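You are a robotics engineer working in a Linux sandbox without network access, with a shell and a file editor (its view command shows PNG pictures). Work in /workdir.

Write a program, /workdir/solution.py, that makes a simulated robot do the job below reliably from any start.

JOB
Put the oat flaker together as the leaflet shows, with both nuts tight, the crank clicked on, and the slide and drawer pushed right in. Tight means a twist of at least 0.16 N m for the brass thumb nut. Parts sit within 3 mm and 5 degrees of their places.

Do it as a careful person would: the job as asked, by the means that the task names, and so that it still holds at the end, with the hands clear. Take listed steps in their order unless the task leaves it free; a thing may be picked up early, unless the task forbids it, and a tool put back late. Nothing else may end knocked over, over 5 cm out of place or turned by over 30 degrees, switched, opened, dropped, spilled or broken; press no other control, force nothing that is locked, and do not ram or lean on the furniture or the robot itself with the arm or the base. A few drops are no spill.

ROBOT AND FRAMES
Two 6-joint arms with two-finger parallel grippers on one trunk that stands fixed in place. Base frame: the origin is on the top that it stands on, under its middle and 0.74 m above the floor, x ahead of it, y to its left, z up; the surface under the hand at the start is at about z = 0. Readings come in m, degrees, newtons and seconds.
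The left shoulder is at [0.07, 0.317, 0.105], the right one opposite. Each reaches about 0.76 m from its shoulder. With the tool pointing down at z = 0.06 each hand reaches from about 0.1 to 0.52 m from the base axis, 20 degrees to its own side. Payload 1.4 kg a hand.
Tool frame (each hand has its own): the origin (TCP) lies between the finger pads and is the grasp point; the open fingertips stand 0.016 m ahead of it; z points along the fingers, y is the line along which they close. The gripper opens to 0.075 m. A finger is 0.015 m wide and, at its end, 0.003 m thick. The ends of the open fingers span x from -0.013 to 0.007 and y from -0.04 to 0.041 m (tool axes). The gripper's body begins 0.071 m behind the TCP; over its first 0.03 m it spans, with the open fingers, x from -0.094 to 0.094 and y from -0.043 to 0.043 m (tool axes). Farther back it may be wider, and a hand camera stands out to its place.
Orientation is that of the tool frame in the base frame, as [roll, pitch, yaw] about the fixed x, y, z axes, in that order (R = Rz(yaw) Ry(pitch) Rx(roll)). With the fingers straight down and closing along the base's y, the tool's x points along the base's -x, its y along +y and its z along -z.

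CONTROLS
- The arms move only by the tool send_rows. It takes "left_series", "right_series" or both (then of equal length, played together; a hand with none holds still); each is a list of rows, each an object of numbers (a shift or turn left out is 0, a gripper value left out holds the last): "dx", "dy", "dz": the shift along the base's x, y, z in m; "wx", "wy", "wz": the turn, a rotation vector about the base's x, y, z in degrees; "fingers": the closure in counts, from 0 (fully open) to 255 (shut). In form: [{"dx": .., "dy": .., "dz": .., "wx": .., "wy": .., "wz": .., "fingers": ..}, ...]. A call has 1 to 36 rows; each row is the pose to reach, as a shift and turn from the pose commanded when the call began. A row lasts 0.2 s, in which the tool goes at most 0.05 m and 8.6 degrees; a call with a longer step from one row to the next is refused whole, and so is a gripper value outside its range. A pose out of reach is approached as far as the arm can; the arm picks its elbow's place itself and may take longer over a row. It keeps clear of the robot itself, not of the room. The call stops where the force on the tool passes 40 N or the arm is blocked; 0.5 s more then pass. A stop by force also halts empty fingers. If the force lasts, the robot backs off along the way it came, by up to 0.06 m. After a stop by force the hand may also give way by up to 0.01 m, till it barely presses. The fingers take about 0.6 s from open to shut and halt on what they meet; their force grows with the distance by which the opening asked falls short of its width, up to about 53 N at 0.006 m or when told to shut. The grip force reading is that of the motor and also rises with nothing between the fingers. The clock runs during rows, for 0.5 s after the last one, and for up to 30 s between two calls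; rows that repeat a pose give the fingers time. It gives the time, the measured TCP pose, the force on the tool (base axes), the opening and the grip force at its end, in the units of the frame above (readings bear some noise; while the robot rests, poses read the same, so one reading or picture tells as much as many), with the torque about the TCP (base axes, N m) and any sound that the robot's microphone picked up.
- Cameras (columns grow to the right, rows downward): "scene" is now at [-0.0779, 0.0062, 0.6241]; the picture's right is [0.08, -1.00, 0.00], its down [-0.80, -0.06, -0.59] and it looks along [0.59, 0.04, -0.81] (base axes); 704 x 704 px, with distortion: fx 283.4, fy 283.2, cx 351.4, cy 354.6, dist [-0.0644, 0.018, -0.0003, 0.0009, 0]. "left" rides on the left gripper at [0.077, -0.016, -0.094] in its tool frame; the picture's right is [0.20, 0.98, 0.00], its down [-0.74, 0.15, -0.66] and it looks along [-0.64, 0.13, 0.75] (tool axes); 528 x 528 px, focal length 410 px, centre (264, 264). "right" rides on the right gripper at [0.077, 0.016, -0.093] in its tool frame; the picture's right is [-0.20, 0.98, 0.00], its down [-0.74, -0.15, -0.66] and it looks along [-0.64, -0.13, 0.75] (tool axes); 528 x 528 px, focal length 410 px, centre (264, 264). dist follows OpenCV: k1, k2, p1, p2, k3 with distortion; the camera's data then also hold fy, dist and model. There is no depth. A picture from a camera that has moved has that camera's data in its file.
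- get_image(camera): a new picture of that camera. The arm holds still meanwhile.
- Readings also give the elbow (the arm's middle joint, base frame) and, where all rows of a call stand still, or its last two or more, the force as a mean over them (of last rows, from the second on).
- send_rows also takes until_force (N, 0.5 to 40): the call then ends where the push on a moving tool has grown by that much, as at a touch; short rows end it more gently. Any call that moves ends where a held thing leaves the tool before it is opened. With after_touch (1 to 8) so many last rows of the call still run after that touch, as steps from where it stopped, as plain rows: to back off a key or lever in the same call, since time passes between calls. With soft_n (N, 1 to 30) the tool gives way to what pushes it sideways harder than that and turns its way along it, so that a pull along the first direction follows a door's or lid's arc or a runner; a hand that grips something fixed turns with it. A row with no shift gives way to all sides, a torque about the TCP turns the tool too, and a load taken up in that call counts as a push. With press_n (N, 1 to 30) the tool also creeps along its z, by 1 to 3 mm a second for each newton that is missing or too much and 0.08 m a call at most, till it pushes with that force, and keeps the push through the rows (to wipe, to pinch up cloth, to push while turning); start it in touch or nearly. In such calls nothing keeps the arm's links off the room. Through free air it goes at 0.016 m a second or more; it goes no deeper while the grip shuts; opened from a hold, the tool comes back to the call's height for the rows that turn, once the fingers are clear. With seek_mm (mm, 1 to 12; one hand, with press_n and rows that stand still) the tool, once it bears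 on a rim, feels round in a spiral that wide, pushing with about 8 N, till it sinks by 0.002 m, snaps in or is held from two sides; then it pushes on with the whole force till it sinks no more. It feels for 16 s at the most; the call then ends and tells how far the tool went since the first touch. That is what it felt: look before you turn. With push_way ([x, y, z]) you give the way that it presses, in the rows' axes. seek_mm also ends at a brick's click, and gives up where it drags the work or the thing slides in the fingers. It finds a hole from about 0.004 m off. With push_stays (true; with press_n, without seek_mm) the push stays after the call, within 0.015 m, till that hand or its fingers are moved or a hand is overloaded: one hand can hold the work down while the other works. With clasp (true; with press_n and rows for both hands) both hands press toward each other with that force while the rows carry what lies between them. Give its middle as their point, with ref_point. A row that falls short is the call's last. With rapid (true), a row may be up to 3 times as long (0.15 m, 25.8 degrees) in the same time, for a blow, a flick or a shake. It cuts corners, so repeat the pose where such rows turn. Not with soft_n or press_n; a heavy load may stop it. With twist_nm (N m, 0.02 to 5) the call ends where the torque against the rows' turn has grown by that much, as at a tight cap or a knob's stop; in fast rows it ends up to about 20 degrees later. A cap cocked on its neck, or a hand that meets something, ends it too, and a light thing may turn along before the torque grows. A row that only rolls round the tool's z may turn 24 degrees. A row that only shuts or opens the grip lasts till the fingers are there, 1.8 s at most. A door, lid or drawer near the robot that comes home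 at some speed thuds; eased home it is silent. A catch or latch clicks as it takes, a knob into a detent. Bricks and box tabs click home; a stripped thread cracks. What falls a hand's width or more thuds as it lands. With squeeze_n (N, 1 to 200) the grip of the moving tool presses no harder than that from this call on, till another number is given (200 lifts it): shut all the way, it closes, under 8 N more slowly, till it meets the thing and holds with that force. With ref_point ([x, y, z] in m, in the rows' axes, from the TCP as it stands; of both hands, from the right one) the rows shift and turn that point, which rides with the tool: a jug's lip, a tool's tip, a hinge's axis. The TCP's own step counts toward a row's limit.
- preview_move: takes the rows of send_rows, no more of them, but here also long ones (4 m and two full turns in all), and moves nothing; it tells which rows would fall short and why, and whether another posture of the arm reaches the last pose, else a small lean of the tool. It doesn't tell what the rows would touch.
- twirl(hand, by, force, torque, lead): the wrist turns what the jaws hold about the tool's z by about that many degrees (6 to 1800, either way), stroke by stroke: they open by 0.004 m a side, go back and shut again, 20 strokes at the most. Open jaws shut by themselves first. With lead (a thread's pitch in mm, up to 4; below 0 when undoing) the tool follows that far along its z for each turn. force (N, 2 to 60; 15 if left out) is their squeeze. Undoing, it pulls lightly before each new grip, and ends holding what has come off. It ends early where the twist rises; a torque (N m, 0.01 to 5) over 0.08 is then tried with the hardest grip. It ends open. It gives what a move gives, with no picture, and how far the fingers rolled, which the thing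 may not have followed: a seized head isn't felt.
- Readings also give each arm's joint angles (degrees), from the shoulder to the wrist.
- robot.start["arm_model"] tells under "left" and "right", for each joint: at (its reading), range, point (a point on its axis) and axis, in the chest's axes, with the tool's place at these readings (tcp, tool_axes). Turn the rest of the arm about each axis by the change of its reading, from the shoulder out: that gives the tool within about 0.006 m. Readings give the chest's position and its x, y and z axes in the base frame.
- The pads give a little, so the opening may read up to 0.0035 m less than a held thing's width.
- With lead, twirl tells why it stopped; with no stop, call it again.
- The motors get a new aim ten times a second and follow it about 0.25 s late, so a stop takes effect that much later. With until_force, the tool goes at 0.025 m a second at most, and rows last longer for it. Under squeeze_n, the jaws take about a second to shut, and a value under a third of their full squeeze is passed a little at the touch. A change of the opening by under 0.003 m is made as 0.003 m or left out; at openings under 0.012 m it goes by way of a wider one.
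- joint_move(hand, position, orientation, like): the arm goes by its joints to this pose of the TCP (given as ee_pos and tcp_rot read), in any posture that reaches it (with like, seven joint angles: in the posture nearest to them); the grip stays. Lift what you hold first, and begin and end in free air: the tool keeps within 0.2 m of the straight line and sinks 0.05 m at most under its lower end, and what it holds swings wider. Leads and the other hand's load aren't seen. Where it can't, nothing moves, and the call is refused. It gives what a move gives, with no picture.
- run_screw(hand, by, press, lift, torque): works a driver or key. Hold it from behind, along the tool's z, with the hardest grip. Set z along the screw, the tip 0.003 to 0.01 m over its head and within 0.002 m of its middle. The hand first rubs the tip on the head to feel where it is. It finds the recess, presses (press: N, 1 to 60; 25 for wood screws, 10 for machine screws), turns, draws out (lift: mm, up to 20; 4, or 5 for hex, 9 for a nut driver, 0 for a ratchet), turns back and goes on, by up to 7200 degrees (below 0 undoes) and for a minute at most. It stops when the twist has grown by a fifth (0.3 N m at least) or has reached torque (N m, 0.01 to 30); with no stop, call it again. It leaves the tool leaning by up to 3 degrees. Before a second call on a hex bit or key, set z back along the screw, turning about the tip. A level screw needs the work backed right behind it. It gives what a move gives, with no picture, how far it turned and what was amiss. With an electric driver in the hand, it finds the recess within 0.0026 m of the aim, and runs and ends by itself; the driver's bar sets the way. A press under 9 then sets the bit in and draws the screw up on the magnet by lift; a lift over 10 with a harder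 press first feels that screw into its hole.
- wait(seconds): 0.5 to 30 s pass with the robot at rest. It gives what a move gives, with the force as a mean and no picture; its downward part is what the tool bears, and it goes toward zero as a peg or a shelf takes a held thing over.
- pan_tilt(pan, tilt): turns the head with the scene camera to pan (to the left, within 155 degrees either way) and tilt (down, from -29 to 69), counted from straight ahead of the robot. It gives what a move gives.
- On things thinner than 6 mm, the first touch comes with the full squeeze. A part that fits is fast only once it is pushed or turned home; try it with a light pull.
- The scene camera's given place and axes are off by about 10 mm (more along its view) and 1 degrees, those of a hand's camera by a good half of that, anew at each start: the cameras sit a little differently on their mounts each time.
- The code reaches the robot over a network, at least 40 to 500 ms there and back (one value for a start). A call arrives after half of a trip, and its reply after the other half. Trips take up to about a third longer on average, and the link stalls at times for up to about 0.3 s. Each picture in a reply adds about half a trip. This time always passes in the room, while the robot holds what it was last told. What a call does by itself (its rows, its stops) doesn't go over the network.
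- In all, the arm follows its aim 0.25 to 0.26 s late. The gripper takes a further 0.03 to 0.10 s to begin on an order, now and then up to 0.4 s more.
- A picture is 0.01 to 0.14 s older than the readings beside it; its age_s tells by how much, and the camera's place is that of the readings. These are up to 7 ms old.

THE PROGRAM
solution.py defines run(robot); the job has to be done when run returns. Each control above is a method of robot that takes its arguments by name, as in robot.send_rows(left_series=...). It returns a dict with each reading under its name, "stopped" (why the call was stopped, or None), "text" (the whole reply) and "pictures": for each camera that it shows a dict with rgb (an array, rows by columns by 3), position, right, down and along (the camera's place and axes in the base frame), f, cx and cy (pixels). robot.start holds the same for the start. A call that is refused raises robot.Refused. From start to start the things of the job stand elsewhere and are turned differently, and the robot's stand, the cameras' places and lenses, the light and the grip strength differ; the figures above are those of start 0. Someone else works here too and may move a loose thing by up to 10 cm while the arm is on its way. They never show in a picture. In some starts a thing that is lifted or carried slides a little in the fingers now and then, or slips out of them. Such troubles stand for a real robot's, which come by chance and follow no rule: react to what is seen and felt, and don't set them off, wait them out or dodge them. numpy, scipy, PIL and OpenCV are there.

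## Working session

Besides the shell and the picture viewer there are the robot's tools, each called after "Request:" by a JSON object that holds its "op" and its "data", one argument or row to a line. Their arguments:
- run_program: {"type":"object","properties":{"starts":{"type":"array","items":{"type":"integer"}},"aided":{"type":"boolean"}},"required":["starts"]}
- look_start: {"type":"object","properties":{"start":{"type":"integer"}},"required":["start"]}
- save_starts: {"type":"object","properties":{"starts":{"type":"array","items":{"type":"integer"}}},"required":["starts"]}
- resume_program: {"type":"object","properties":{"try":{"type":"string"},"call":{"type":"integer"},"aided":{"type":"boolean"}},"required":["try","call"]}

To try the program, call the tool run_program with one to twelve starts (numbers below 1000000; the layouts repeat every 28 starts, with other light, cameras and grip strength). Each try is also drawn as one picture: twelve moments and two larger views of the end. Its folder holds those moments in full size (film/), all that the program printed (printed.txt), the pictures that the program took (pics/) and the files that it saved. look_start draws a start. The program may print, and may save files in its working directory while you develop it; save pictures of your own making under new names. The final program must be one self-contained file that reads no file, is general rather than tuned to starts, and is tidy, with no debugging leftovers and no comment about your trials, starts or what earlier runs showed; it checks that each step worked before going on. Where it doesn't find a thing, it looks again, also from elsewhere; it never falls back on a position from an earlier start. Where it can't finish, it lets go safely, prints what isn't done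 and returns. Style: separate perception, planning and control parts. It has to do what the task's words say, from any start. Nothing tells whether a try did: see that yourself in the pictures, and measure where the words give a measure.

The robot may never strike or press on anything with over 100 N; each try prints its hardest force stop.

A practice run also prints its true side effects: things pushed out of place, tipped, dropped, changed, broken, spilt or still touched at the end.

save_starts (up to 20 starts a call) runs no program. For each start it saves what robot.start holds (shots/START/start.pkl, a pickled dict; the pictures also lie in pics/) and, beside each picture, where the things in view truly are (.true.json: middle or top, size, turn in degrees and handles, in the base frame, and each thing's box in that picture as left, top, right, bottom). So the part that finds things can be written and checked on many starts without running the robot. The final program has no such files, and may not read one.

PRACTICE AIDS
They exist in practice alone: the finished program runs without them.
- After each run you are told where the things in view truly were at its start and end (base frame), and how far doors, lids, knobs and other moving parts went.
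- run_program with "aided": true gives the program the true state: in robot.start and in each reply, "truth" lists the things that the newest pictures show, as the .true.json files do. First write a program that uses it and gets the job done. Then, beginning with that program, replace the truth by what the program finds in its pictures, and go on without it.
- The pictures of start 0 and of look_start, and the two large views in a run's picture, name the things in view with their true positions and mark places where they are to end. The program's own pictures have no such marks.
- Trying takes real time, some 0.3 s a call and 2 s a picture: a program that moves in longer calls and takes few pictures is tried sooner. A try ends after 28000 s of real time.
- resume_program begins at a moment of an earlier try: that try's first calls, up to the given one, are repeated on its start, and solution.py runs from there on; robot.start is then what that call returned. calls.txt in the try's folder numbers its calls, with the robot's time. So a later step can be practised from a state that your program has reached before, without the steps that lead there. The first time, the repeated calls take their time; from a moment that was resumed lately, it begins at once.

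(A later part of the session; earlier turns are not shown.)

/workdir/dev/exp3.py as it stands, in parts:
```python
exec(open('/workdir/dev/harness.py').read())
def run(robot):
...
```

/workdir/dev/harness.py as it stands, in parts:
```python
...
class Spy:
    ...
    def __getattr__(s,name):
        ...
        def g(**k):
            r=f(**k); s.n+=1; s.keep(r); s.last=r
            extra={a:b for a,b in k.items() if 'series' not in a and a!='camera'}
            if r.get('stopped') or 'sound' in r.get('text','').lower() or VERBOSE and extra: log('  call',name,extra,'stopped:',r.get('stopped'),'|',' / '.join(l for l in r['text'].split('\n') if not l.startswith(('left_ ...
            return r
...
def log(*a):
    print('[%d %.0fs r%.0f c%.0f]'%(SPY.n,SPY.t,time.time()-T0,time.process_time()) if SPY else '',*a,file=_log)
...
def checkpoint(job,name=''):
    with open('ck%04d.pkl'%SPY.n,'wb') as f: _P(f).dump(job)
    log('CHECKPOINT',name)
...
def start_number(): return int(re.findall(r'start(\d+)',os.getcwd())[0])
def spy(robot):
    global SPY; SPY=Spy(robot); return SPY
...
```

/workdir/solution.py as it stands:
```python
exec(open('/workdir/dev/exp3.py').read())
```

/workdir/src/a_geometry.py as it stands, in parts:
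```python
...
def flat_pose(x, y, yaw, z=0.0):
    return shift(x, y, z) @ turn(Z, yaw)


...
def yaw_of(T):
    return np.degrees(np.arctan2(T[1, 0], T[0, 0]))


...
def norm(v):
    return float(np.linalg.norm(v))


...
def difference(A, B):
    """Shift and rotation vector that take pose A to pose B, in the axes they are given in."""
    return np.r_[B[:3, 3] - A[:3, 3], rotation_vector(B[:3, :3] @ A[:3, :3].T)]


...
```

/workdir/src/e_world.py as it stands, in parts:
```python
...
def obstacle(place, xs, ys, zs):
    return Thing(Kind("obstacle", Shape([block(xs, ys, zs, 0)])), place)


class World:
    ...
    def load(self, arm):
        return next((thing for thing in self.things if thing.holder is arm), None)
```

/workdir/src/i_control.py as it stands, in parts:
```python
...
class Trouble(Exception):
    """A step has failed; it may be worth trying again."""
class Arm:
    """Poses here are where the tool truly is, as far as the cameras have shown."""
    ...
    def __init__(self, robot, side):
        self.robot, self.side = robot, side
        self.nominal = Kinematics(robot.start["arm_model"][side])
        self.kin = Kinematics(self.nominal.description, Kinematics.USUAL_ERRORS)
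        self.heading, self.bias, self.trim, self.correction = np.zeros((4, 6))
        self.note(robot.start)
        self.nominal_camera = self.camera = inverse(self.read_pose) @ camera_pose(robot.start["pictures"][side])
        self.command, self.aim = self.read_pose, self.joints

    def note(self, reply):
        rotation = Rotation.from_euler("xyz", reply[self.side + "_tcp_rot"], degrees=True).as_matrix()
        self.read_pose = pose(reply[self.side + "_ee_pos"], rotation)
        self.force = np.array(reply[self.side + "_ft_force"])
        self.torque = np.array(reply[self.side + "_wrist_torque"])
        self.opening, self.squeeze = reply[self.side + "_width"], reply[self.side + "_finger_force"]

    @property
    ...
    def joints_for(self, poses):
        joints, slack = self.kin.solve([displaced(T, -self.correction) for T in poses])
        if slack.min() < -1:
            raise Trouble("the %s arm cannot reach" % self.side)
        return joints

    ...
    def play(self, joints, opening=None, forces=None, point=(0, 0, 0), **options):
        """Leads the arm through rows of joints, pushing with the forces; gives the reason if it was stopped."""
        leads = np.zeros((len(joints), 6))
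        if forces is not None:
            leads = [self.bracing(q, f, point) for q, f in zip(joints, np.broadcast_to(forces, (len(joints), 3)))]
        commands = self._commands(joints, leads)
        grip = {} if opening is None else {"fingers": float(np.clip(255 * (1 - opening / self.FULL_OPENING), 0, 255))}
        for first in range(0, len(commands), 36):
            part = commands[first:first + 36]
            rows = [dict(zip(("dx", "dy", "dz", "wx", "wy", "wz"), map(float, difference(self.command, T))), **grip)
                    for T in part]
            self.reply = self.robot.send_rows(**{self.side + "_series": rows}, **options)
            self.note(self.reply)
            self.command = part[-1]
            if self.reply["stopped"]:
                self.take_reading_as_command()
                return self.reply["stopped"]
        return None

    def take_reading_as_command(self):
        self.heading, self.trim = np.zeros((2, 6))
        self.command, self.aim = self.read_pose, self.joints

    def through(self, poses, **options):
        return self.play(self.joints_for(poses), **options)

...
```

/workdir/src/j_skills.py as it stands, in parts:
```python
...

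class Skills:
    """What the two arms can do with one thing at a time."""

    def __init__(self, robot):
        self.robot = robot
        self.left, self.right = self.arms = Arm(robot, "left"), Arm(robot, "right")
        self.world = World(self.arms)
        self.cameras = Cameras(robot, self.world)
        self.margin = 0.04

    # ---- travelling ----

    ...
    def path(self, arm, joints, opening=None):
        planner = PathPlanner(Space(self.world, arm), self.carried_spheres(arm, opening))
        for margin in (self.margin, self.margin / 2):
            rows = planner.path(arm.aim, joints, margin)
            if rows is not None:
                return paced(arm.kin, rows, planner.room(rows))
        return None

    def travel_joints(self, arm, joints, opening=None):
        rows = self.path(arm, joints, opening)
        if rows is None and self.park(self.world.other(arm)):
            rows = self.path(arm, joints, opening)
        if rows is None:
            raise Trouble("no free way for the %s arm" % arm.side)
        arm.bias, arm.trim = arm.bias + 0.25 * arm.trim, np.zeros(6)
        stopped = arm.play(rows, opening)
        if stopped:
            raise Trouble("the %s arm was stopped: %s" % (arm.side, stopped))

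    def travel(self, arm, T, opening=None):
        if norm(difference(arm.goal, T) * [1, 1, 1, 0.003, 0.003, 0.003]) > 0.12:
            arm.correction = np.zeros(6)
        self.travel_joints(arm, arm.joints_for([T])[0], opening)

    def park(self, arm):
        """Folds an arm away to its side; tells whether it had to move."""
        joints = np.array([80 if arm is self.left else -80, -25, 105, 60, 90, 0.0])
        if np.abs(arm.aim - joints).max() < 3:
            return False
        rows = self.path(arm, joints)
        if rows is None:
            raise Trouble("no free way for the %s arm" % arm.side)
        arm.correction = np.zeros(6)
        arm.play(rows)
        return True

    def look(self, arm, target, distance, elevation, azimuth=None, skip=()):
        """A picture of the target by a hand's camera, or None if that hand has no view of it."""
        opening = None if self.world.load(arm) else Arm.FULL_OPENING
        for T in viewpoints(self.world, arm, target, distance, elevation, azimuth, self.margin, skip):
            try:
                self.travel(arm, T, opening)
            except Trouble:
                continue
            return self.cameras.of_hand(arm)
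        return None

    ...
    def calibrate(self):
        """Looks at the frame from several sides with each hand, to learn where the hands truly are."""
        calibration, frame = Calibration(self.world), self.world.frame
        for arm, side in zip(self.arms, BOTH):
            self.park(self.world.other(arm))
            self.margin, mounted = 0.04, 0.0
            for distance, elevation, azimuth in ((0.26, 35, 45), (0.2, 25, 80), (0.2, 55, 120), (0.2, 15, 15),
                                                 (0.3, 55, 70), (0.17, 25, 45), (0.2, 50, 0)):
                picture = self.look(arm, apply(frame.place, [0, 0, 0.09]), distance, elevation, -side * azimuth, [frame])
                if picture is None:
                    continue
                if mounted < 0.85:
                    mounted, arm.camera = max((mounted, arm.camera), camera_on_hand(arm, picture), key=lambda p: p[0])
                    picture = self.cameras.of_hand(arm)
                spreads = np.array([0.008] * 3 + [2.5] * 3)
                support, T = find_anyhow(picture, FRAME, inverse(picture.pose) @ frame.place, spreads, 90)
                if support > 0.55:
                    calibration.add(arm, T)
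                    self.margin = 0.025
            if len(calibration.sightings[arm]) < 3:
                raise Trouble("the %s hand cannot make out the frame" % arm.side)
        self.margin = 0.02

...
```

View /workdir/view/a.png

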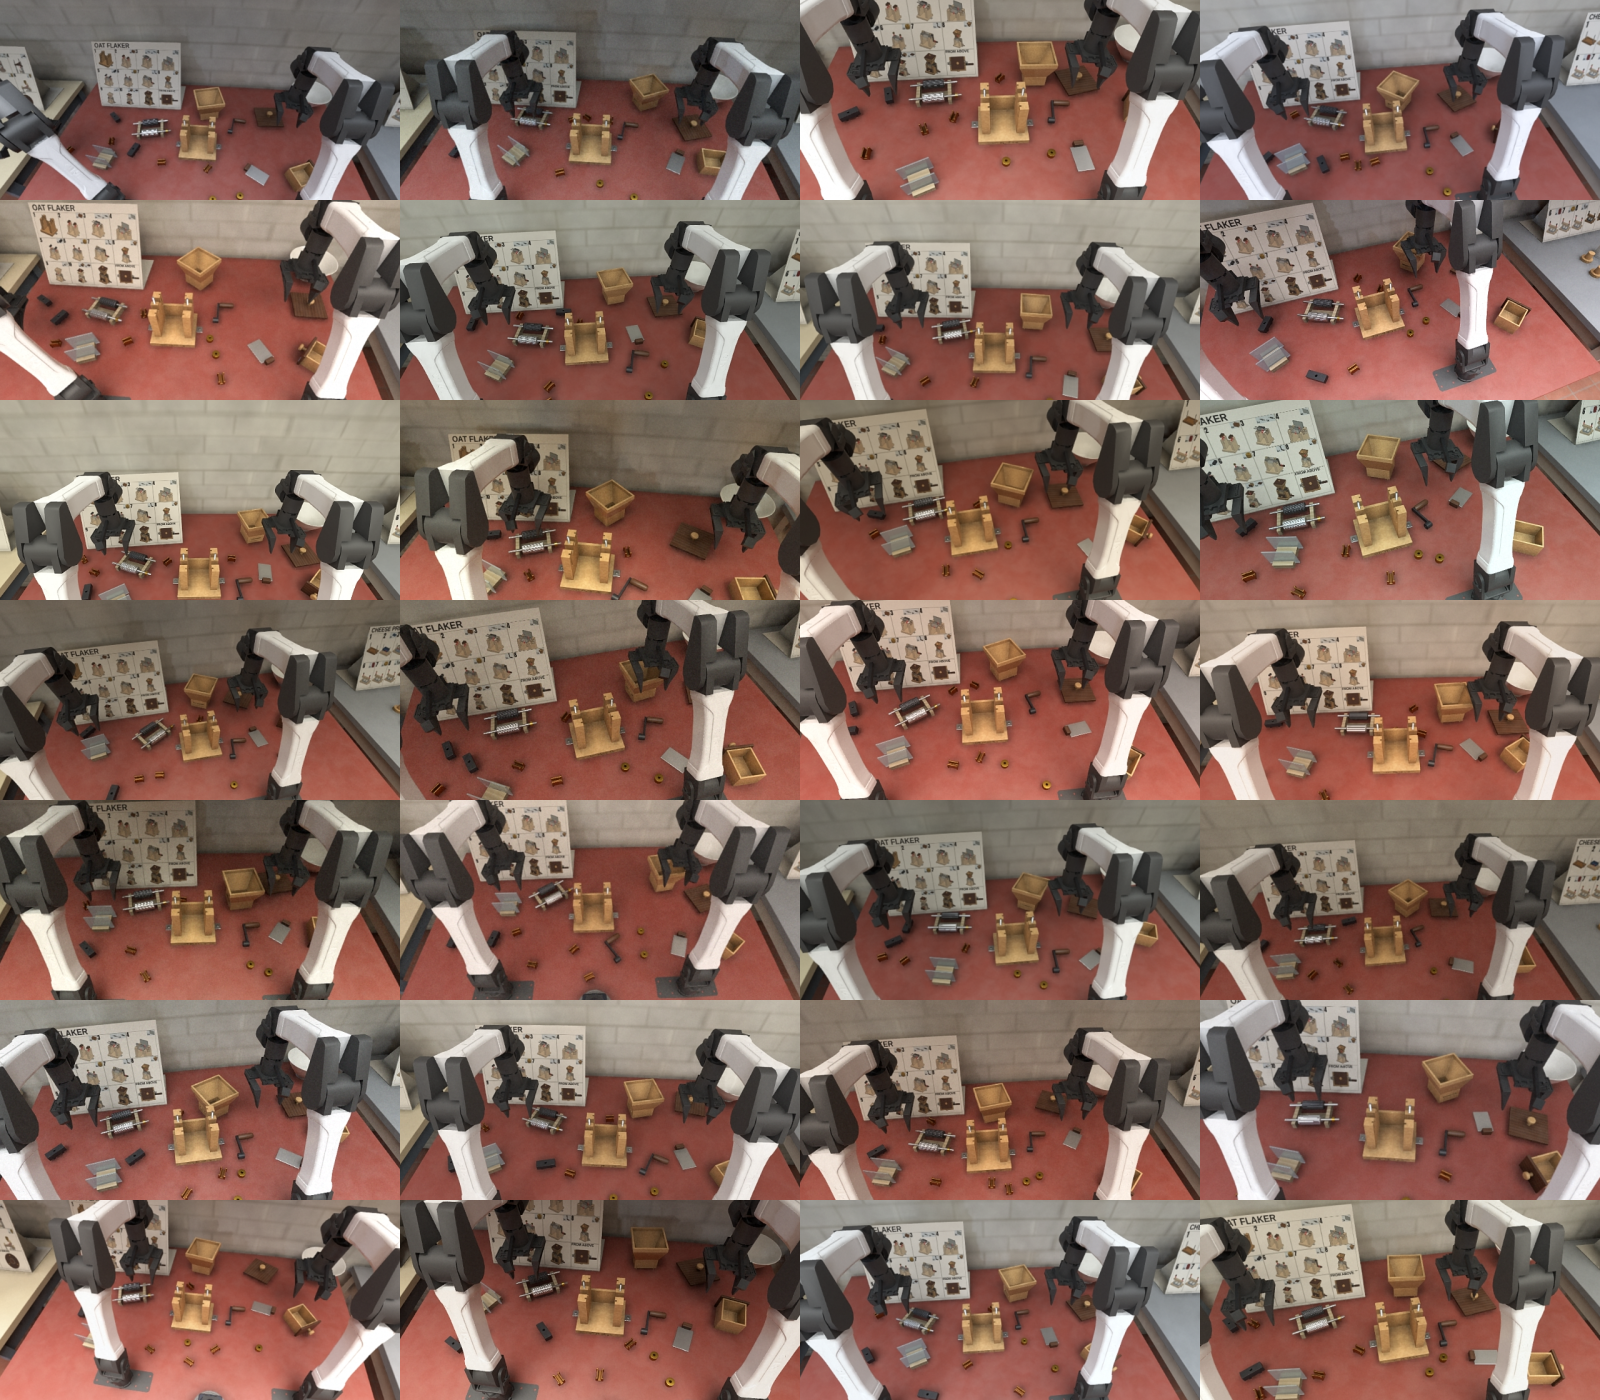

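```bash
cd /workdir && python - <<'EOF'
p='src/i_control.py'; s=open(p).read()
s=s.replace('''            if self.reply["stopped"]:
                self.take_reading_as_command()
                return self.reply["stopped"]
        return None
''','''            short = self.reply.get(self.side + " hand out of reach, approached as far as the arm can")
            if self.reply["stopped"] or short:
                self.take_reading_as_command()
                self.adrift = True
                return self.reply["stopped"] or short
        return None
''')
s=s.replace('''        self.command, self.aim = self.read_pose, self.joints

    def note(''','''        self.command, self.aim, self.adrift = self.read_pose, self.joints, True

    def note(''')
s=s.replace('''        self.opening, self.squeeze = reply[self.side + "_width"], reply[self.side + "_finger_force"]
''','''        self.opening, self.reply = reply[self.side + "_width"], reply
''')
s=s.replace('''            self.reply = self.robot.send_rows(**{self.side + "_series": rows}, **options)
            self.note(self.reply)
''','''            self.note(self.robot.send_rows(**{self.side + "_series": rows}, **options))
''')
s=s.replace('''    def through(self''','''    def anchor(self):
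        """In free air, names the commanded pose outright, since a stopped call leaves it in doubt."""
        angles = Rotation.from_matrix(self.command[:3, :3]).as_euler("xyz", degrees=True)
        try:
            self.note(self.robot.joint_move(hand=self.side, position=self.command[:3, 3].tolist(), orientation=angles.tolist(),
                                            like=list(self.reply[self.side + "_joint angles"])))
            self.adrift = False
        except self.robot.Refused:
            pass

    def through(self''')
open(p,'w').write(s)

p='src/j_skills.py'; s=open(p).read()
a=s.index('    def travel_joints'); b=s.index('    def look(')
s=s[:a]+'''    def travel_joints(self, arm, joints, opening=None):
        rows = self.path(arm, joints, opening)
        if rows is None:
            raise Trouble("no free way for the %s arm" % arm.side)
        arm.bias, arm.trim = arm.bias + 0.25 * arm.trim, np.zeros(6)
        stopped = arm.play(rows, opening)
        if stopped:
            raise Trouble("the %s arm was stopped: %s" % (arm.side, stopped))
        if arm.adrift:
            arm.anchor()

    def travel(self, arm, T, opening=None):
        """Takes a hand to a pose through free air; the other arm makes room unless it has a part to play."""
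        other = self.world.other(arm)
        if other not in self.busy:
            self.park(other)
        if norm(difference(arm.goal, T) * [1, 1, 1, 0.003, 0.003, 0.003]) > 0.12:
            arm.correction = np.zeros(6)
        self.travel_joints(arm, arm.joints_for([T])[0], opening)

    def park(self, arm, postures=(ASIDE, BEHIND)):
        """Folds an arm away into the first of the postures, unless it is in one of them."""
        postures = [np.array(posture, float) * [1 if arm is self.left else -1, 1, 1, 1, 1, 1] for posture in postures]
        if all(np.abs(arm.aim - joints).max() > 3 for joints in postures):
            arm.correction = np.zeros(6)
            self.travel_joints(arm, postures[0])

    def rise(self):
        """Draws both hands up and back from where they begin, before anything is known of the table."""
        for arm in self.arms:
            arm.play(np.linspace(arm.aim, np.r_[arm.aim[0], ASIDE[1:]], 12)[1:], Arm.FULL_OPENING)
            self.park(arm, [BEHIND])

'''+s[b:]
s=s.replace('''class Skills:
''','''ASIDE, BEHIND = (80, -25, 105, 60, 90, 0), (135, 20, 60, 80, 90, 0)


class Skills:
''')
s=s.replace("        self.margin = 0.04\n\n","        self.margin, self.busy = 0.04, set()\n\n")
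s=s.replace("            self.park(self.world.other(arm))\n            self.margin, mounted","            self.margin, mounted")
open(p,'w').write(s)
p='dev/harness.py'; s=open(p).read()
s=s.replace("if r.get('stopped') or 'sound'","if r.get('stopped') or 'out of reach' in r.get('text','') or 'sound'")
s=s.replace("not l.startswith(('left_','right_','chest','head','t:','truth'))","not l.startswith(('left_','right_','chest','head','t:','truth','left joints','right joints'))")
open(p,'w').write(s)
EOF
cat > dev/exp1.py <<'EOF'
exec(open('/workdir/dev/harness.py').read())
def run(robot):
    robot=spy(robot); s=Skills(robot); w=s.world
    F=pickle.load(open('/workdir/dev/frames.pkl','rb'))[start_number()%28]
    w.frame=w.add('frame',flat_pose(*F[:2,3],yaw_of(F)))
    w.things+=[obstacle(np.eye(4),(540,800),(130,620),(0,290)),obstacle(np.eye(4),(800,900),(-900,900),(0,900)),obstacle(np.eye(4),(420,700),(-400,150),(0,120)),obstacle(np.eye(4),(100,700),(-600,600),(0,60))]
    try:
        s.rise(); log('risen',[a.aim-a.joints for a in s.arms],[a.adrift for a in s.arms])
        pics=[]
        for pan in (35,-35,0):
            r=robot.pan_tilt(pan=pan,tilt=54); pics.append(robot.get_image(camera='scene'))
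        log(list(r.keys()))
        pickle.dump(pics,open('scene.pkl','wb'))
        s.calibrate(); log('frame',w.frame.place[:2,3]*1e3,yaw_of(w.frame.place)); [log(a.kin.errors*np.r_[[1]*6,U,U,1,1,1]) for a in s.arms]
        s.park(s.right); del w.things[-2:]
        checkpoint(s,'calibrated')
    except Exception: log(traceback.format_exc())
EOF
echo "exec(open('/workdir/dev/exp1.py').read())" > solution.py
```

```text
(no output)
```

Request:
{"op": "run_program", "data": {
  "starts": [0,2,4,7,9,13,16,17,21,25],
  "aided": true
}}

```text
start 0: the program ran to its end; ended at 84 s after 44 calls; force stops 0; side effects: none; picture: runs/014_start0/film.png
truly, at the start (base frame, m): bronze bush middle [0.239, 0.005, 0.011], turned -32.0 degrees; bronze bush middle [0.336, 0.433, 0.011], turned -167.0 degrees; bronze bush middle [0.25, 0.19, 0.011], turned -81.0 degrees; bronze bush middle [0.273, 0.601, 0.011], turned -26.0 degrees; long roller middle [0.386, 0.261, 0.024], turned -168.0 degrees; short roller middle [0.446, 0.28, 0.024], turned 12.0 degrees; clear guard middle [0.22, 0.431, 0.035], turned -99.0 degrees; bearing clamp middle [0.472, 0.466, 0.012], turned -42.0 degrees; clear guard middle [0.267, 0.423, 0.035], turned -99.0 degrees; bearing clamp middle [0.296, 0.317, 0.012], turned 73.0 degrees; oat hopper middle [0.539, 0.021, 0.056], turned -166.0 degrees; feed slide middle [0.234, -0.181, 0.009], turned 147.0 degrees; hopper lid middle [0.536, -0.271, 0.02], turned -86.0 degrees; flake drawer middle [0.227, -0.362, 0.029], turned 21.0 degrees; brass thumb nut middle [0.119, -0.019, 0.008], turned 84.0 degrees; brass thumb nut middle [0.139, -0.115, 0.008], turned 13.0 degrees
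truly, at the end (base frame, m): bronze bush middle [0.239, 0.005, 0.011], turned -32.0 degrees; bronze bush middle [0.336, 0.433, 0.011], turned -167.0 degrees; bronze bush middle [0.25, 0.19, 0.011], turned -81.0 degrees; bronze bush middle [0.273, 0.601, 0.011], turned -26.0 degrees; long roller middle [0.386, 0.261, 0.024], turned -168.0 degrees; short roller middle [0.446, 0.28, 0.024], turned 12.0 degrees; bearing clamp middle [0.472, 0.466, 0.012], turned -42.0 degrees; bearing clamp middle [0.296, 0.317, 0.012], turned 73.0 degrees; oat hopper middle [0.539, 0.021, 0.056], turned -166.0 degrees; feed slide middle [0.234, -0.181, 0.009], turned 147.0 degrees; hopper lid middle [0.536, -0.271, 0.02], turned -86.0 degrees; flake drawer middle [0.227, -0.362, 0.029], turned 21.0 degrees; brass thumb nut middle [0.119, -0.019, 0.008], turned 84.0 degrees; brass thumb nut middle [0.139, -0.115, 0.008], turned 13.0 degrees; flaker crank middle [0.463, -0.117, 0.01], turned -9.0 degrees

start 2: the program ran to its end; ended at 87 s after 44 calls; force stops 0; side effects: none; picture: runs/014_start2/film.png
truly, at the start (base frame, m): bronze bush middle [0.253, 0.35, 0.011], turned 179.0 degrees; bronze bush middle [0.375, 0.101, 0.011], turned 162.0 degrees; bronze bush middle [0.543, -0.052, 0.011], turned 138.0 degrees; bronze bush middle [0.332, 0.191, 0.011], turned -159.0 degrees; long roller middle [0.447, 0.164, 0.024], turned -175.0 degrees; short roller middle [0.509, 0.175, 0.024], turned 5.0 degrees; clear guard middle [0.144, 0.173, 0.035], turned -67.0 degrees; bearing clamp middle [0.472, 0.325, 0.012], turned -74.0 degrees; clear guard middle [0.189, 0.191, 0.035], turned -67.0 degrees; bearing clamp middle [0.398, 0.438, 0.012],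 turned 29.0 degrees; oat hopper middle [0.548, -0.17, 0.056], turned 90.0 degrees; feed slide middle [0.223, -0.275, 0.009], turned 95.0 degrees; hopper lid middle [0.524, -0.327, 0.02], turned -76.0 degrees; flake drawer middle [0.387, -0.501, 0.029], turned 70.0 degrees; brass thumb nut middle [0.212, -0.052, 0.008], turned -133.0 degrees; brass thumb nut middle [0.232, -0.185, 0.008], turned 75.0 degrees
truly, at the end (base frame, m): bronze bush middle [0.253, 0.35, 0.011], turned 179.0 degrees; bronze bush middle [0.375, 0.101, 0.011], turned 162.0 degrees; bronze bush middle [0.543, -0.052, 0.011], turned 138.0 degrees; bronze bush middle [0.332, 0.191, 0.011], turned -159.0 degrees; long roller middle [0.447, 0.164, 0.024], turned -175.0 degrees; short roller middle [0.509, 0.175, 0.024], turned 5.0 degrees; clear guard middle [0.144, 0.173, 0.035], turned -67.0 degrees; bearing clamp middle [0.472, 0.325, 0.012], turned -74.0 degrees; clear guard middle [0.189, 0.191, 0.035], turned -67.0 degrees; bearing clamp middle [0.398, 0.438, 0.012], turned 29.0 degrees; oat hopper middle [0.548, -0.17, 0.056], turned 90.0 degrees; feed slide middle [0.223, -0.275, 0.009], turned 95.0 degrees; hopper lid middle [0.524, -0.327, 0.02], turned -76.0 degrees; flake drawer middle [0.387, -0.501, 0.029], turned 70.0 degrees; brass thumb nut middle [0.212, -0.052, 0.008], turned -133.0 degrees; brass thumb nut middle [0.232, -0.185, 0.008], turned 75.0 degrees

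start 4: the program ran to its end; ended at 95 s after 44 calls; force stops 0; side effects: none; picture: runs/014_start4/film.png
truly, at the start (base frame, m): bronze bush middle [0.165, -0.062, 0.011], turned 7.0 degrees; bronze bush middle [0.406, 0.225, 0.011], turned -166.0 degrees; bronze bush middle [0.258, 0.507, 0.011], turned 101.0 degrees; bronze bush middle [0.282, 0.255, 0.011], turned -60.0 degrees; long roller middle [0.38, 0.374, 0.024], turned 165.0 degrees; short roller middle [0.442, 0.363, 0.024], turned -15.0 degrees; clear guard middle [0.215, 0.378, 0.035], turned -70.0 degrees; bearing clamp middle [0.368, 0.537, 0.012], turned -116.0 degrees; clear guard middle [0.26, 0.395, 0.035], turned -70.0 degrees; bearing clamp middle [0.449, 0.638, 0.012], turned -30.0 degrees; oat hopper middle [0.594, 0.029, 0.056], turned 141.0 degrees; feed slide middle [0.268, -0.197, 0.009], turned -59.0 degrees; hopper lid middle [0.482, -0.396, 0.02], turned 178.0 degrees; flake drawer middle [0.246, -0.364, 0.029], turned 143.0 degrees; brass thumb nut middle [0.308, -0.024, 0.008], turned 177.0 degrees; brass thumb nut middle [0.248, -0.046, 0.008], turned -76.0 degrees
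truly, at the end (base frame, m): bronze bush middle [0.165, -0.062, 0.011], turned 7.0 degrees; bronze bush middle [0.406, 0.225, 0.011], turned -166.0 degrees; bronze bush middle [0.282, 0.255, 0.011], turned -60.0 degrees; long roller middle [0.38, 0.374, 0.024], turned 165.0 degrees; short roller middle [0.442, 0.363, 0.024], turned -15.0 degrees; clear guard middle [0.215, 0.378, 0.035], turned -70.0 degrees; bearing clamp middle [0.368, 0.537, 0.012], turned -116.0 degrees; clear guard middle [0.26, 0.395, 0.035], turned -70.0 degrees; bearing clamp middle [0.449, 0.638, 0.012], turned -30.0 degrees; oat hopper middle [0.594, 0.029, 0.056], turned 141.0 degrees; feed slide middle [0.268, -0.197, 0.009], turned -59.0 degrees; hopper lid middle [0.482, -0.396, 0.02], turned 178.0 degrees; flake drawer middle [0.246, -0.364, 0.029], turned 143.0 degrees; brass thumb nut middle [0.308, -0.024, 0.008], turned 177.0 degrees; brass thumb nut middle [0.248, -0.046, 0.008], turned -76.0 degrees; flaker crank middle [0.424, -0.071, 0.01], turned -1.0 degrees

start 7: the program ran to its end; ended at 102 s after 46 calls; force stops 0; side effects: none; picture: runs/014_start7/film.png
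truly, at the start (base frame, m): bronze bush middle [0.098, 0.179, 0.011], turned 100.0 degrees; bronze bush middle [0.566, -0.071, 0.011], turned 136.0 degrees; bronze bush middle [0.476, -0.144, 0.011], turned -36.0 degrees; bronze bush middle [0.179, 0.03, 0.011], turned -70.0 degrees; long roller middle [0.406, 0.099, 0.024], turned 155.0 degrees; short roller middle [0.465, 0.079, 0.024], turned -25.0 degrees; clear guard middle [0.28, 0.26, 0.035], turned -66.0 degrees; bearing clamp middle [0.446, 0.295, 0.012], turned -116.0 degrees; clear guard middle [0.324, 0.28, 0.035], turned -66.0 degrees; bearing clamp middle [0.188, 0.142, 0.012], turned -34.0 degrees; oat hopper middle [0.573, -0.315, 0.056], turned -139.0 degrees; feed slide middle [0.3, -0.378, 0.009], turned -65.0 degrees; hopper lid middle [0.464, -0.536, 0.02], turned -58.0 degrees; flake drawer middle [0.193, -0.555, 0.029], turned 34.0 degrees; brass thumb nut middle [0.246, -0.184, 0.008], turned -26.0 degrees; brass thumb nut middle [0.277, -0.256, 0.008], turned 108.0 degrees
truly, at the end (base frame, m): bronze bush middle [0.098, 0.179, 0.011], turned 100.0 degrees; bronze bush middle [0.566, -0.071, 0.011], turned 136.0 degrees; bronze bush middle [0.476, -0.144, 0.011], turned -36.0 degrees; bronze bush middle [0.179, 0.03, 0.011], turned -70.0 degrees; long roller middle [0.406, 0.099, 0.024], turned 155.0 degrees; short roller middle [0.465, 0.079, 0.024], turned -25.0 degrees; clear guard middle [0.28, 0.26, 0.035], turned -66.0 degrees; bearing clamp middle [0.446, 0.295, 0.012], turned -116.0 degrees; clear guard middle [0.324, 0.28, 0.035], turned -66.0 degrees; bearing clamp middle [0.188, 0.142, 0.012], turned -34.0 degrees; oat hopper middle [0.573, -0.315, 0.056], turned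 -139.0 degrees; feed slide middle [0.3, -0.378, 0.009], turned -65.0 degrees; hopper lid middle [0.464, -0.536, 0.02], turned -58.0 degrees; flake drawer middle [0.193, -0.555, 0.029], turned 34.0 degrees; brass thumb nut middle [0.246, -0.184, 0.008], turned -26.0 degrees; brass thumb nut middle [0.277, -0.256, 0.008], turned 108.0 degrees

start 9: the program ran to its end; ended at 94 s after 44 calls; force stops 0; side effects: none; picture: runs/014_start9/film.png
truly, at the start (base frame, m): bronze bush middle [0.431, -0.014, 0.011], turned 15.0 degrees; bronze bush middle [0.305, 0.279, 0.011], turned -137.0 degrees; bronze bush middle [0.151, 0.254, 0.011], turned -170.0 degrees; long roller middle [0.403, 0.285, 0.024], turned -160.0 degrees; short roller middle [0.46, 0.312, 0.024], turned 20.0 degrees; clear guard middle [0.253, 0.402, 0.035], turned -111.0 degrees; bearing clamp middle [0.448, 0.46, 0.012], turned 14.0 degrees; clear guard middle [0.298, 0.385, 0.035], turned -111.0 degrees; bearing clamp middle [0.14, 0.491, 0.012], turned -150.0 degrees; oat hopper middle [0.597, 0.061, 0.056], turned 45.0 degrees; feed slide middle [0.284, -0.229, 0.009], turned 54.0 degrees; hopper lid middle [0.508, -0.235, 0.02], turned 66.0 degrees; flake drawer middle [0.309, -0.385, 0.029], turned 5.0 degrees; brass thumb nut middle [0.188, 0.101, 0.008], turned -28.0 degrees; brass thumb nut middle [0.192, 0.002, 0.008], turned 96.0 degrees; flaker crank middle [0.283, -0.03, 0.01], turned -25.0 degrees
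truly, at the end (base frame, m): bronze bush middle [0.431, -0.014, 0.011], turned 15.0 degrees; bronze bush middle [0.305, 0.279, 0.011], turned -137.0 degrees; bronze bush middle [0.151, 0.254, 0.011], turned -170.0 degrees; long roller middle [0.403, 0.285, 0.024], turned -160.0 degrees; short roller middle [0.46, 0.312, 0.024], turned 20.0 degrees; bearing clamp middle [0.448, 0.46, 0.012], turned 14.0 degrees; clear guard middle [0.298, 0.385, 0.035], turned -111.0 degrees; oat hopper middle [0.597, 0.061, 0.056], turned 45.0 degrees; feed slide middle [0.284, -0.229, 0.009], turned 54.0 degrees; hopper lid middle [0.508, -0.235, 0.02], turned 66.0 degrees; flake drawer middle [0.309, -0.385, 0.029], turned 5.0 degrees; brass thumb nut middle [0.188, 0.101, 0.008], turned -28.0 degrees; brass thumb nut middle [0.192, 0.002, 0.008], turned 96.0 degrees; flaker crank middle [0.283, -0.03, 0.01], turned -25.0 degrees; slotted block middle [0.275, 0.393, 0.009], turned -111.0 degrees; follower middle [0.275, -0.875, 0.02], turned -90.0 degrees

start 13: the program ran to its end; ended at 95 s after 44 calls; force stops 0; side effects: none; picture: runs/014_start13/film.png
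truly, at the start (base frame, m): bronze bush middle [0.219, 0.042, 0.011], turned 91.0 degrees; bronze bush middle [0.295, 0.146, 0.011], turned -124.0 degrees; bronze bush middle [0.273, 0.378, 0.011], turned 135.0 degrees; bronze bush middle [0.443, -0.021, 0.011], turned -45.0 degrees; long roller middle [0.432, 0.161, 0.024], turned -180.0 degrees; short roller middle [0.494, 0.167, 0.024], turned 0.0 degrees; clear guard middle [0.19, 0.23, 0.035], turned -121.0 degrees; bearing clamp middle [0.337, 0.287, 0.012], turned 112.0 degrees; clear guard middle [0.231, 0.205, 0.035], turned -121.0 degrees; bearing clamp middle [0.4, 0.358, 0.012], turned 110.0 degrees; oat hopper middle [0.495, -0.298, 0.056], turned -173.0 degrees; feed slide middle [0.197, -0.317, 0.009], turned -57.0 degrees; hopper lid middle [0.437, -0.522, 0.02], turned -17.0 degrees; flake drawer middle [0.139, -0.477, 0.029], turned 83.0 degrees; brass thumb nut middle [0.214, -0.157, 0.008], turned -56.0 degrees; brass thumb nut middle [0.156, -0.238, 0.008], turned -135.0 degrees
truly, at the end (base frame, m): bronze bush middle [0.219, 0.042, 0.011], turned 91.0 degrees; bronze bush middle [0.295, 0.146, 0.011], turned -124.0 degrees; bronze bush middle [0.273, 0.378, 0.011], turned 135.0 degrees; bronze bush middle [0.443, -0.021, 0.011], turned -45.0 degrees; long roller middle [0.432, 0.161, 0.024], turned -180.0 degrees; short roller middle [0.494, 0.167, 0.024], turned 0.0 degrees; clear guard middle [0.19, 0.23, 0.035], turned -121.0 degrees; bearing clamp middle [0.337, 0.287, 0.012], turned 112.0 degrees; clear guard middle [0.231, 0.205, 0.035], turned -121.0 degrees; bearing clamp middle [0.4, 0.358, 0.012], turned 110.0 degrees; oat hopper middle [0.495, -0.298, 0.056], turned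 -173.0 degrees; feed slide middle [0.197, -0.317, 0.009], turned -57.0 degrees; hopper lid middle [0.437, -0.522, 0.02], turned -17.0 degrees; flake drawer middle [0.139, -0.477, 0.029], turned 83.0 degrees; brass thumb nut middle [0.214, -0.157, 0.008], turned -56.0 degrees; brass thumb nut middle [0.156, -0.238, 0.008], turned -135.0 degrees

start 16: the program ran to its end; ended at 95 s after 44 calls; force stops 0; side effects: none; picture: runs/014_start16/film.png
truly, at the start (base frame, m): bronze bush middle [0.162, 0.149, 0.011], turned 32.0 degrees; bronze bush middle [0.254, 0.206, 0.011], turned -108.0 degrees; bronze bush middle [0.468, 0.038, 0.011], turned 79.0 degrees; bronze bush middle [0.457, 0.405, 0.011], turned -159.0 degrees; long roller middle [0.434, 0.17, 0.024], turned -169.0 degrees; short roller middle [0.494, 0.188, 0.024], turned 11.0 degrees; clear guard middle [0.354, 0.324, 0.035], turned -90.0 degrees; bearing clamp middle [0.259, 0.35, 0.012], turned 135.0 degrees; clear guard middle [0.402, 0.324, 0.035], turned -90.0 degrees; oat hopper middle [0.461, -0.175, 0.056], turned -173.0 degrees; feed slide middle [0.321, -0.31, 0.009], turned 51.0 degrees; hopper lid middle [0.563, -0.343, 0.02], turned -79.0 degrees; flake drawer middle [0.283, -0.439, 0.029], turned -98.0 degrees; brass thumb nut middle [0.191, -0.179, 0.008], turned 128.0 degrees; brass thumb nut middle [0.164, -0.232, 0.008], turned -99.0 degrees; flaker crank middle [0.307, -0.202, 0.01], turned 3.0 degrees
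truly, at the end (base frame, m): bronze bush middle [0.162, 0.149, 0.011], turned 32.0 degrees; bronze bush middle [0.254, 0.206, 0.011], turned -108.0 degrees; bronze bush middle [0.468, 0.038, 0.011], turned 79.0 degrees; bronze bush middle [0.457, 0.405, 0.011], turned -159.0 degrees; long roller middle [0.434, 0.17, 0.024], turned -169.0 degrees; short roller middle [0.494, 0.188, 0.024], turned 11.0 degrees; clear guard middle [0.354, 0.324, 0.035], turned -90.0 degrees; bearing clamp middle [0.259, 0.35, 0.012], turned 135.0 degrees; clear guard middle [0.402, 0.324, 0.035], turned -90.0 degrees; oat hopper middle [0.461, -0.175, 0.056], turned -173.0 degrees; feed slide middle [0.321, -0.31, 0.009], turned 51.0 degrees; hopper lid middle [0.563, -0.343, 0.02], turned -79.0 degrees; flake drawer middle [0.283, -0.439, 0.029], turned -98.0 degrees; brass thumb nut middle [0.191, -0.179, 0.008], turned 128.0 degrees; brass thumb nut middle [0.164, -0.232, 0.008], turned -99.0 degrees; flaker crank middle [0.307, -0.202, 0.01], turned 3.0 degrees

start 17: the program ran to its end; ended at 86 s after 44 calls; force stops 0; side effects: none; picture: runs/014_start17/film.png
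truly, at the start (base frame, m): bronze bush middle [0.148, 0.212, 0.011], turned 77.0 degrees; bronze bush middle [0.202, 0.07, 0.011], turned 133.0 degrees; bronze bush middle [0.1, 0.018, 0.011], turned 116.0 degrees; bronze bush middle [0.279, 0.289, 0.011], turned -68.0 degrees; long roller middle [0.428, 0.155, 0.024], turned -147.0 degrees; short roller middle [0.477, 0.194, 0.024], turned 33.0 degrees; clear guard middle [0.377, 0.34, 0.035], turned -91.0 degrees; bearing clamp middle [0.25, 0.37, 0.012], turned -103.0 degrees; clear guard middle [0.425, 0.339, 0.035], turned -91.0 degrees; bearing clamp middle [0.251, 0.522, 0.012], turned -96.0 degrees; oat hopper middle [0.508, -0.292, 0.056], turned 100.0 degrees; feed slide middle [0.214, -0.31, 0.009], turned 70.0 degrees; hopper lid middle [0.422, -0.459, 0.02], turned 109.0 degrees; flake drawer middle [0.217, -0.455, 0.029], turned 128.0 degrees; brass thumb nut middle [0.174, -0.173, 0.008], turned 46.0 degrees; brass thumb nut middle [0.269, -0.174, 0.008], turned -64.0 degrees
truly, at the end (base frame, m): bronze bush middle [0.148, 0.212, 0.011], turned 77.0 degrees; bronze bush middle [0.202, 0.07, 0.011], turned 133.0 degrees; bronze bush middle [0.1, 0.018, 0.011], turned 116.0 degrees; bronze bush middle [0.279, 0.289, 0.011], turned -68.0 degrees; long roller middle [0.428, 0.155, 0.024], turned -147.0 degrees; short roller middle [0.477, 0.194, 0.024], turned 33.0 degrees; clear guard middle [0.377, 0.34, 0.035], turned -91.0 degrees; bearing clamp middle [0.25, 0.37, 0.012], turned -103.0 degrees; clear guard middle [0.425, 0.339, 0.035], turned -91.0 degrees; oat hopper middle [0.508, -0.292, 0.056], turned 100.0 degrees; feed slide middle [0.214, -0.31, 0.009], turned 70.0 degrees;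 hopper lid middle [0.422, -0.459, 0.02], turned 109.0 degrees; flake drawer middle [0.217, -0.455, 0.029], turned 128.0 degrees; brass thumb nut middle [0.174, -0.173, 0.008], turned 46.0 degrees; brass thumb nut middle [0.269, -0.174, 0.008], turned -64.0 degrees; flaker crank middle [0.205, -0.081, 0.01], turned 34.0 degrees

start 21: the program ran to its end; ended at 107 s after 44 calls; force stops 0; side effects: none; picture: runs/014_start21/film.png
truly, at the start (base frame, m): bronze bush middle [0.487, -0.014, 0.011], turned -85.0 degrees; bronze bush middle [0.24, 0.11, 0.011], turned 73.0 degrees; bronze bush middle [0.417, 0.467, 0.011], turned 54.0 degrees; long roller middle [0.432, 0.24, 0.024], turned 163.0 degrees; short roller middle [0.494, 0.228, 0.024], turned -17.0 degrees; clear guard middle [0.246, 0.376, 0.035], turned -60.0 degrees; bearing clamp middle [0.251, 0.516, 0.012], turned 118.0 degrees; clear guard middle [0.287, 0.4, 0.035], turned -60.0 degrees; bearing clamp middle [0.267, 0.193, 0.012], turned -168.0 degrees; oat hopper middle [0.545, -0.133, 0.056], turned -166.0 degrees; feed slide middle [0.329, -0.277, 0.009], turned 106.0 degrees; hopper lid middle [0.592, -0.349, 0.02], turned -12.0 degrees; flake drawer middle [0.23, -0.41, 0.029], turned -67.0 degrees; brass thumb nut middle [0.163, -0.032, 0.008], turned -28.0 degrees; brass thumb nut middle [0.191, -0.159, 0.008], turned -112.0 degrees; flaker crank middle [0.281, -0.168, 0.01], turned -25.0 degrees
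truly, at the end (base frame, m): bronze bush middle [0.487, -0.014, 0.011], turned -85.0 degrees; bronze bush middle [0.24, 0.11, 0.011], turned 73.0 degrees; bronze bush middle [0.417, 0.467, 0.011], turned 54.0 degrees; long roller middle [0.432, 0.24, 0.024], turned 163.0 degrees; short roller middle [0.494, 0.228, 0.024], turned -17.0 degrees; clear guard middle [0.246, 0.376, 0.035], turned -60.0 degrees; clear guard middle [0.287, 0.4, 0.035], turned -60.0 degrees; bearing clamp middle [0.267, 0.193, 0.012], turned -168.0 degrees; oat hopper middle [0.545, -0.133, 0.056], turned -166.0 degrees; feed slide middle [0.329, -0.277, 0.009], turned 106.0 degrees; hopper lid middle [0.592, -0.349, 0.02], turned -12.0 degrees; flake drawer middle [0.23, -0.41, 0.029], turned -67.0 degrees; brass thumb nut middle [0.163, -0.032, 0.008], turned -28.0 degrees; brass thumb nut middle [0.191, -0.159, 0.008], turned -112.0 degrees; flaker crank middle [0.281, -0.168, 0.01], turned -25.0 degrees; slotted block middle [0.267, 0.388, 0.009], turned -60.0 degrees

start 25: the program ran to its end; ended at 87 s after 44 calls; force stops 0; side effects: none; picture: runs/014_start25/film.png
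truly, at the start (base frame, m): bronze bush middle [0.248, -0.048, 0.011], turned -43.0 degrees; bronze bush middle [0.115, 0.147, 0.011], turned 42.0 degrees; bronze bush middle [0.14, 0.034, 0.011], turned 1.0 degrees; long roller middle [0.423, 0.258, 0.024], turned -153.0 degrees; short roller middle [0.476, 0.292, 0.024], turned 27.0 degrees; clear guard middle [0.344, 0.461, 0.035], turned -121.0 degrees; bearing clamp middle [0.262, 0.221, 0.012], turned -49.0 degrees; clear guard middle [0.385, 0.436, 0.035], turned -121.0 degrees; bearing clamp middle [0.186, 0.489, 0.012], turned -28.0 degrees; oat hopper middle [0.621, -0.088, 0.056], turned 6.0 degrees; feed slide middle [0.295, -0.215, 0.009], turned 73.0 degrees; hopper lid middle [0.587, -0.289, 0.02], turned -69.0 degrees; flake drawer middle [0.39, -0.369, 0.029], turned 77.0 degrees; brass thumb nut middle [0.216, -0.119, 0.008], turned 106.0 degrees; brass thumb nut middle [0.138, -0.163, 0.008], turned 23.0 degrees; flaker crank middle [0.332, -0.12, 0.01], turned -5.0 degrees
truly, at the end (base frame, m): bronze bush middle [0.248, -0.048, 0.011], turned -43.0 degrees; bronze bush middle [0.115, 0.147, 0.011], turned 42.0 degrees; bronze bush middle [0.14, 0.034, 0.011], turned 1.0 degrees; long roller middle [0.423, 0.258, 0.024], turned -153.0 degrees; short roller middle [0.476, 0.292, 0.024], turned 27.0 degrees; clear guard middle [0.344, 0.461, 0.035], turned -121.0 degrees; bearing clamp middle [0.262, 0.221, 0.012], turned -49.0 degrees; clear guard middle [0.385, 0.436, 0.035], turned -121.0 degrees; oat hopper middle [0.621, -0.088, 0.056], turned 6.0 degrees; feed slide middle [0.295, -0.215, 0.009], turned 73.0 degrees; hopper lid middle [0.587, -0.289, 0.02], turned -69.0 degrees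; flake drawer middle [0.39, -0.369, 0.029], turned 77.0 degrees; brass thumb nut middle [0.216, -0.119, 0.008], turned 106.0 degrees; brass thumb nut middle [0.138, -0.163, 0.008], turned 23.0 degrees; flaker crank middle [0.332, -0.12, 0.01], turned -5.0 degrees; slotted block middle [0.364, 0.448, 0.009], turned -121.0 degrees
```

```bash
cd /workdir && cat runs/014_start0/log.txt | cut -c1-300; grep -L CHECKPOINT runs/014*/log.txt; grep -h "call\|Trace" runs/014*/log.txt | cut -c1-300; python - <<'EOF'
import pickle,cv2,numpy as np
ims=[]
for s,k in ((4,2),(7,2),(13,2),(4,0),(7,1),(9,2)):
    p=pickle.load(open(f'runs/014_start{s}/scene.pkl','rb'))[k]['pictures']['scene']
    ims.append(np.asarray(p['rgb'])[130:600,:,::-1])
cv2.imwrite('view/a.png',np.vstack([np.hstack(ims[i:i+2]) for i in (0,2,4)]))
EOF
```

```text
[6 14s r11 c1] risen [array([-0.29,  0.41, -0.53,  0.45, -0.4 ,  0.24]), array([ 0.41, -0.74,  1.15, -0.78, -0.02,  0.49])] [False, False]
[12 20s r17 c1] ['stopped', 'text', 't', 'left_ee_pos', 'left_tcp_rot', 'left_ft_force', 'left_wrist_torque', 'left_width', 'left_finger_force', 'left_joint angles', 'left_elbow', 'right_ee_pos', 'right_tcp_rot', 'right_ft_force', 'right_wrist_torque', 'right_width', 'right_finger_force', 'right_joi
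[43 79s r79 c7] frame [337.52  55.22] 1.0291874435034094
[43 79s r79 c7] [ 1.08  0.61  0.28  3.21  0.89  2.43  0.36  0.5  -1.24  0.07 -1.15  0.    0.24 -1.01 -0.38  0.01  0.09  0.05  0.93  0.98  0.97]
[43 79s r79 c7] [ 0.35  0.21  0.49  0.74 -1.18  0.72 -0.29 -0.55  0.11 -0.11 -0.9   0.   -0.24  0.16 -0.99  0.04  0.04  0.01  0.99  0.97  1.07]
[44 84s r83 c7] CHECKPOINT calibrated
```

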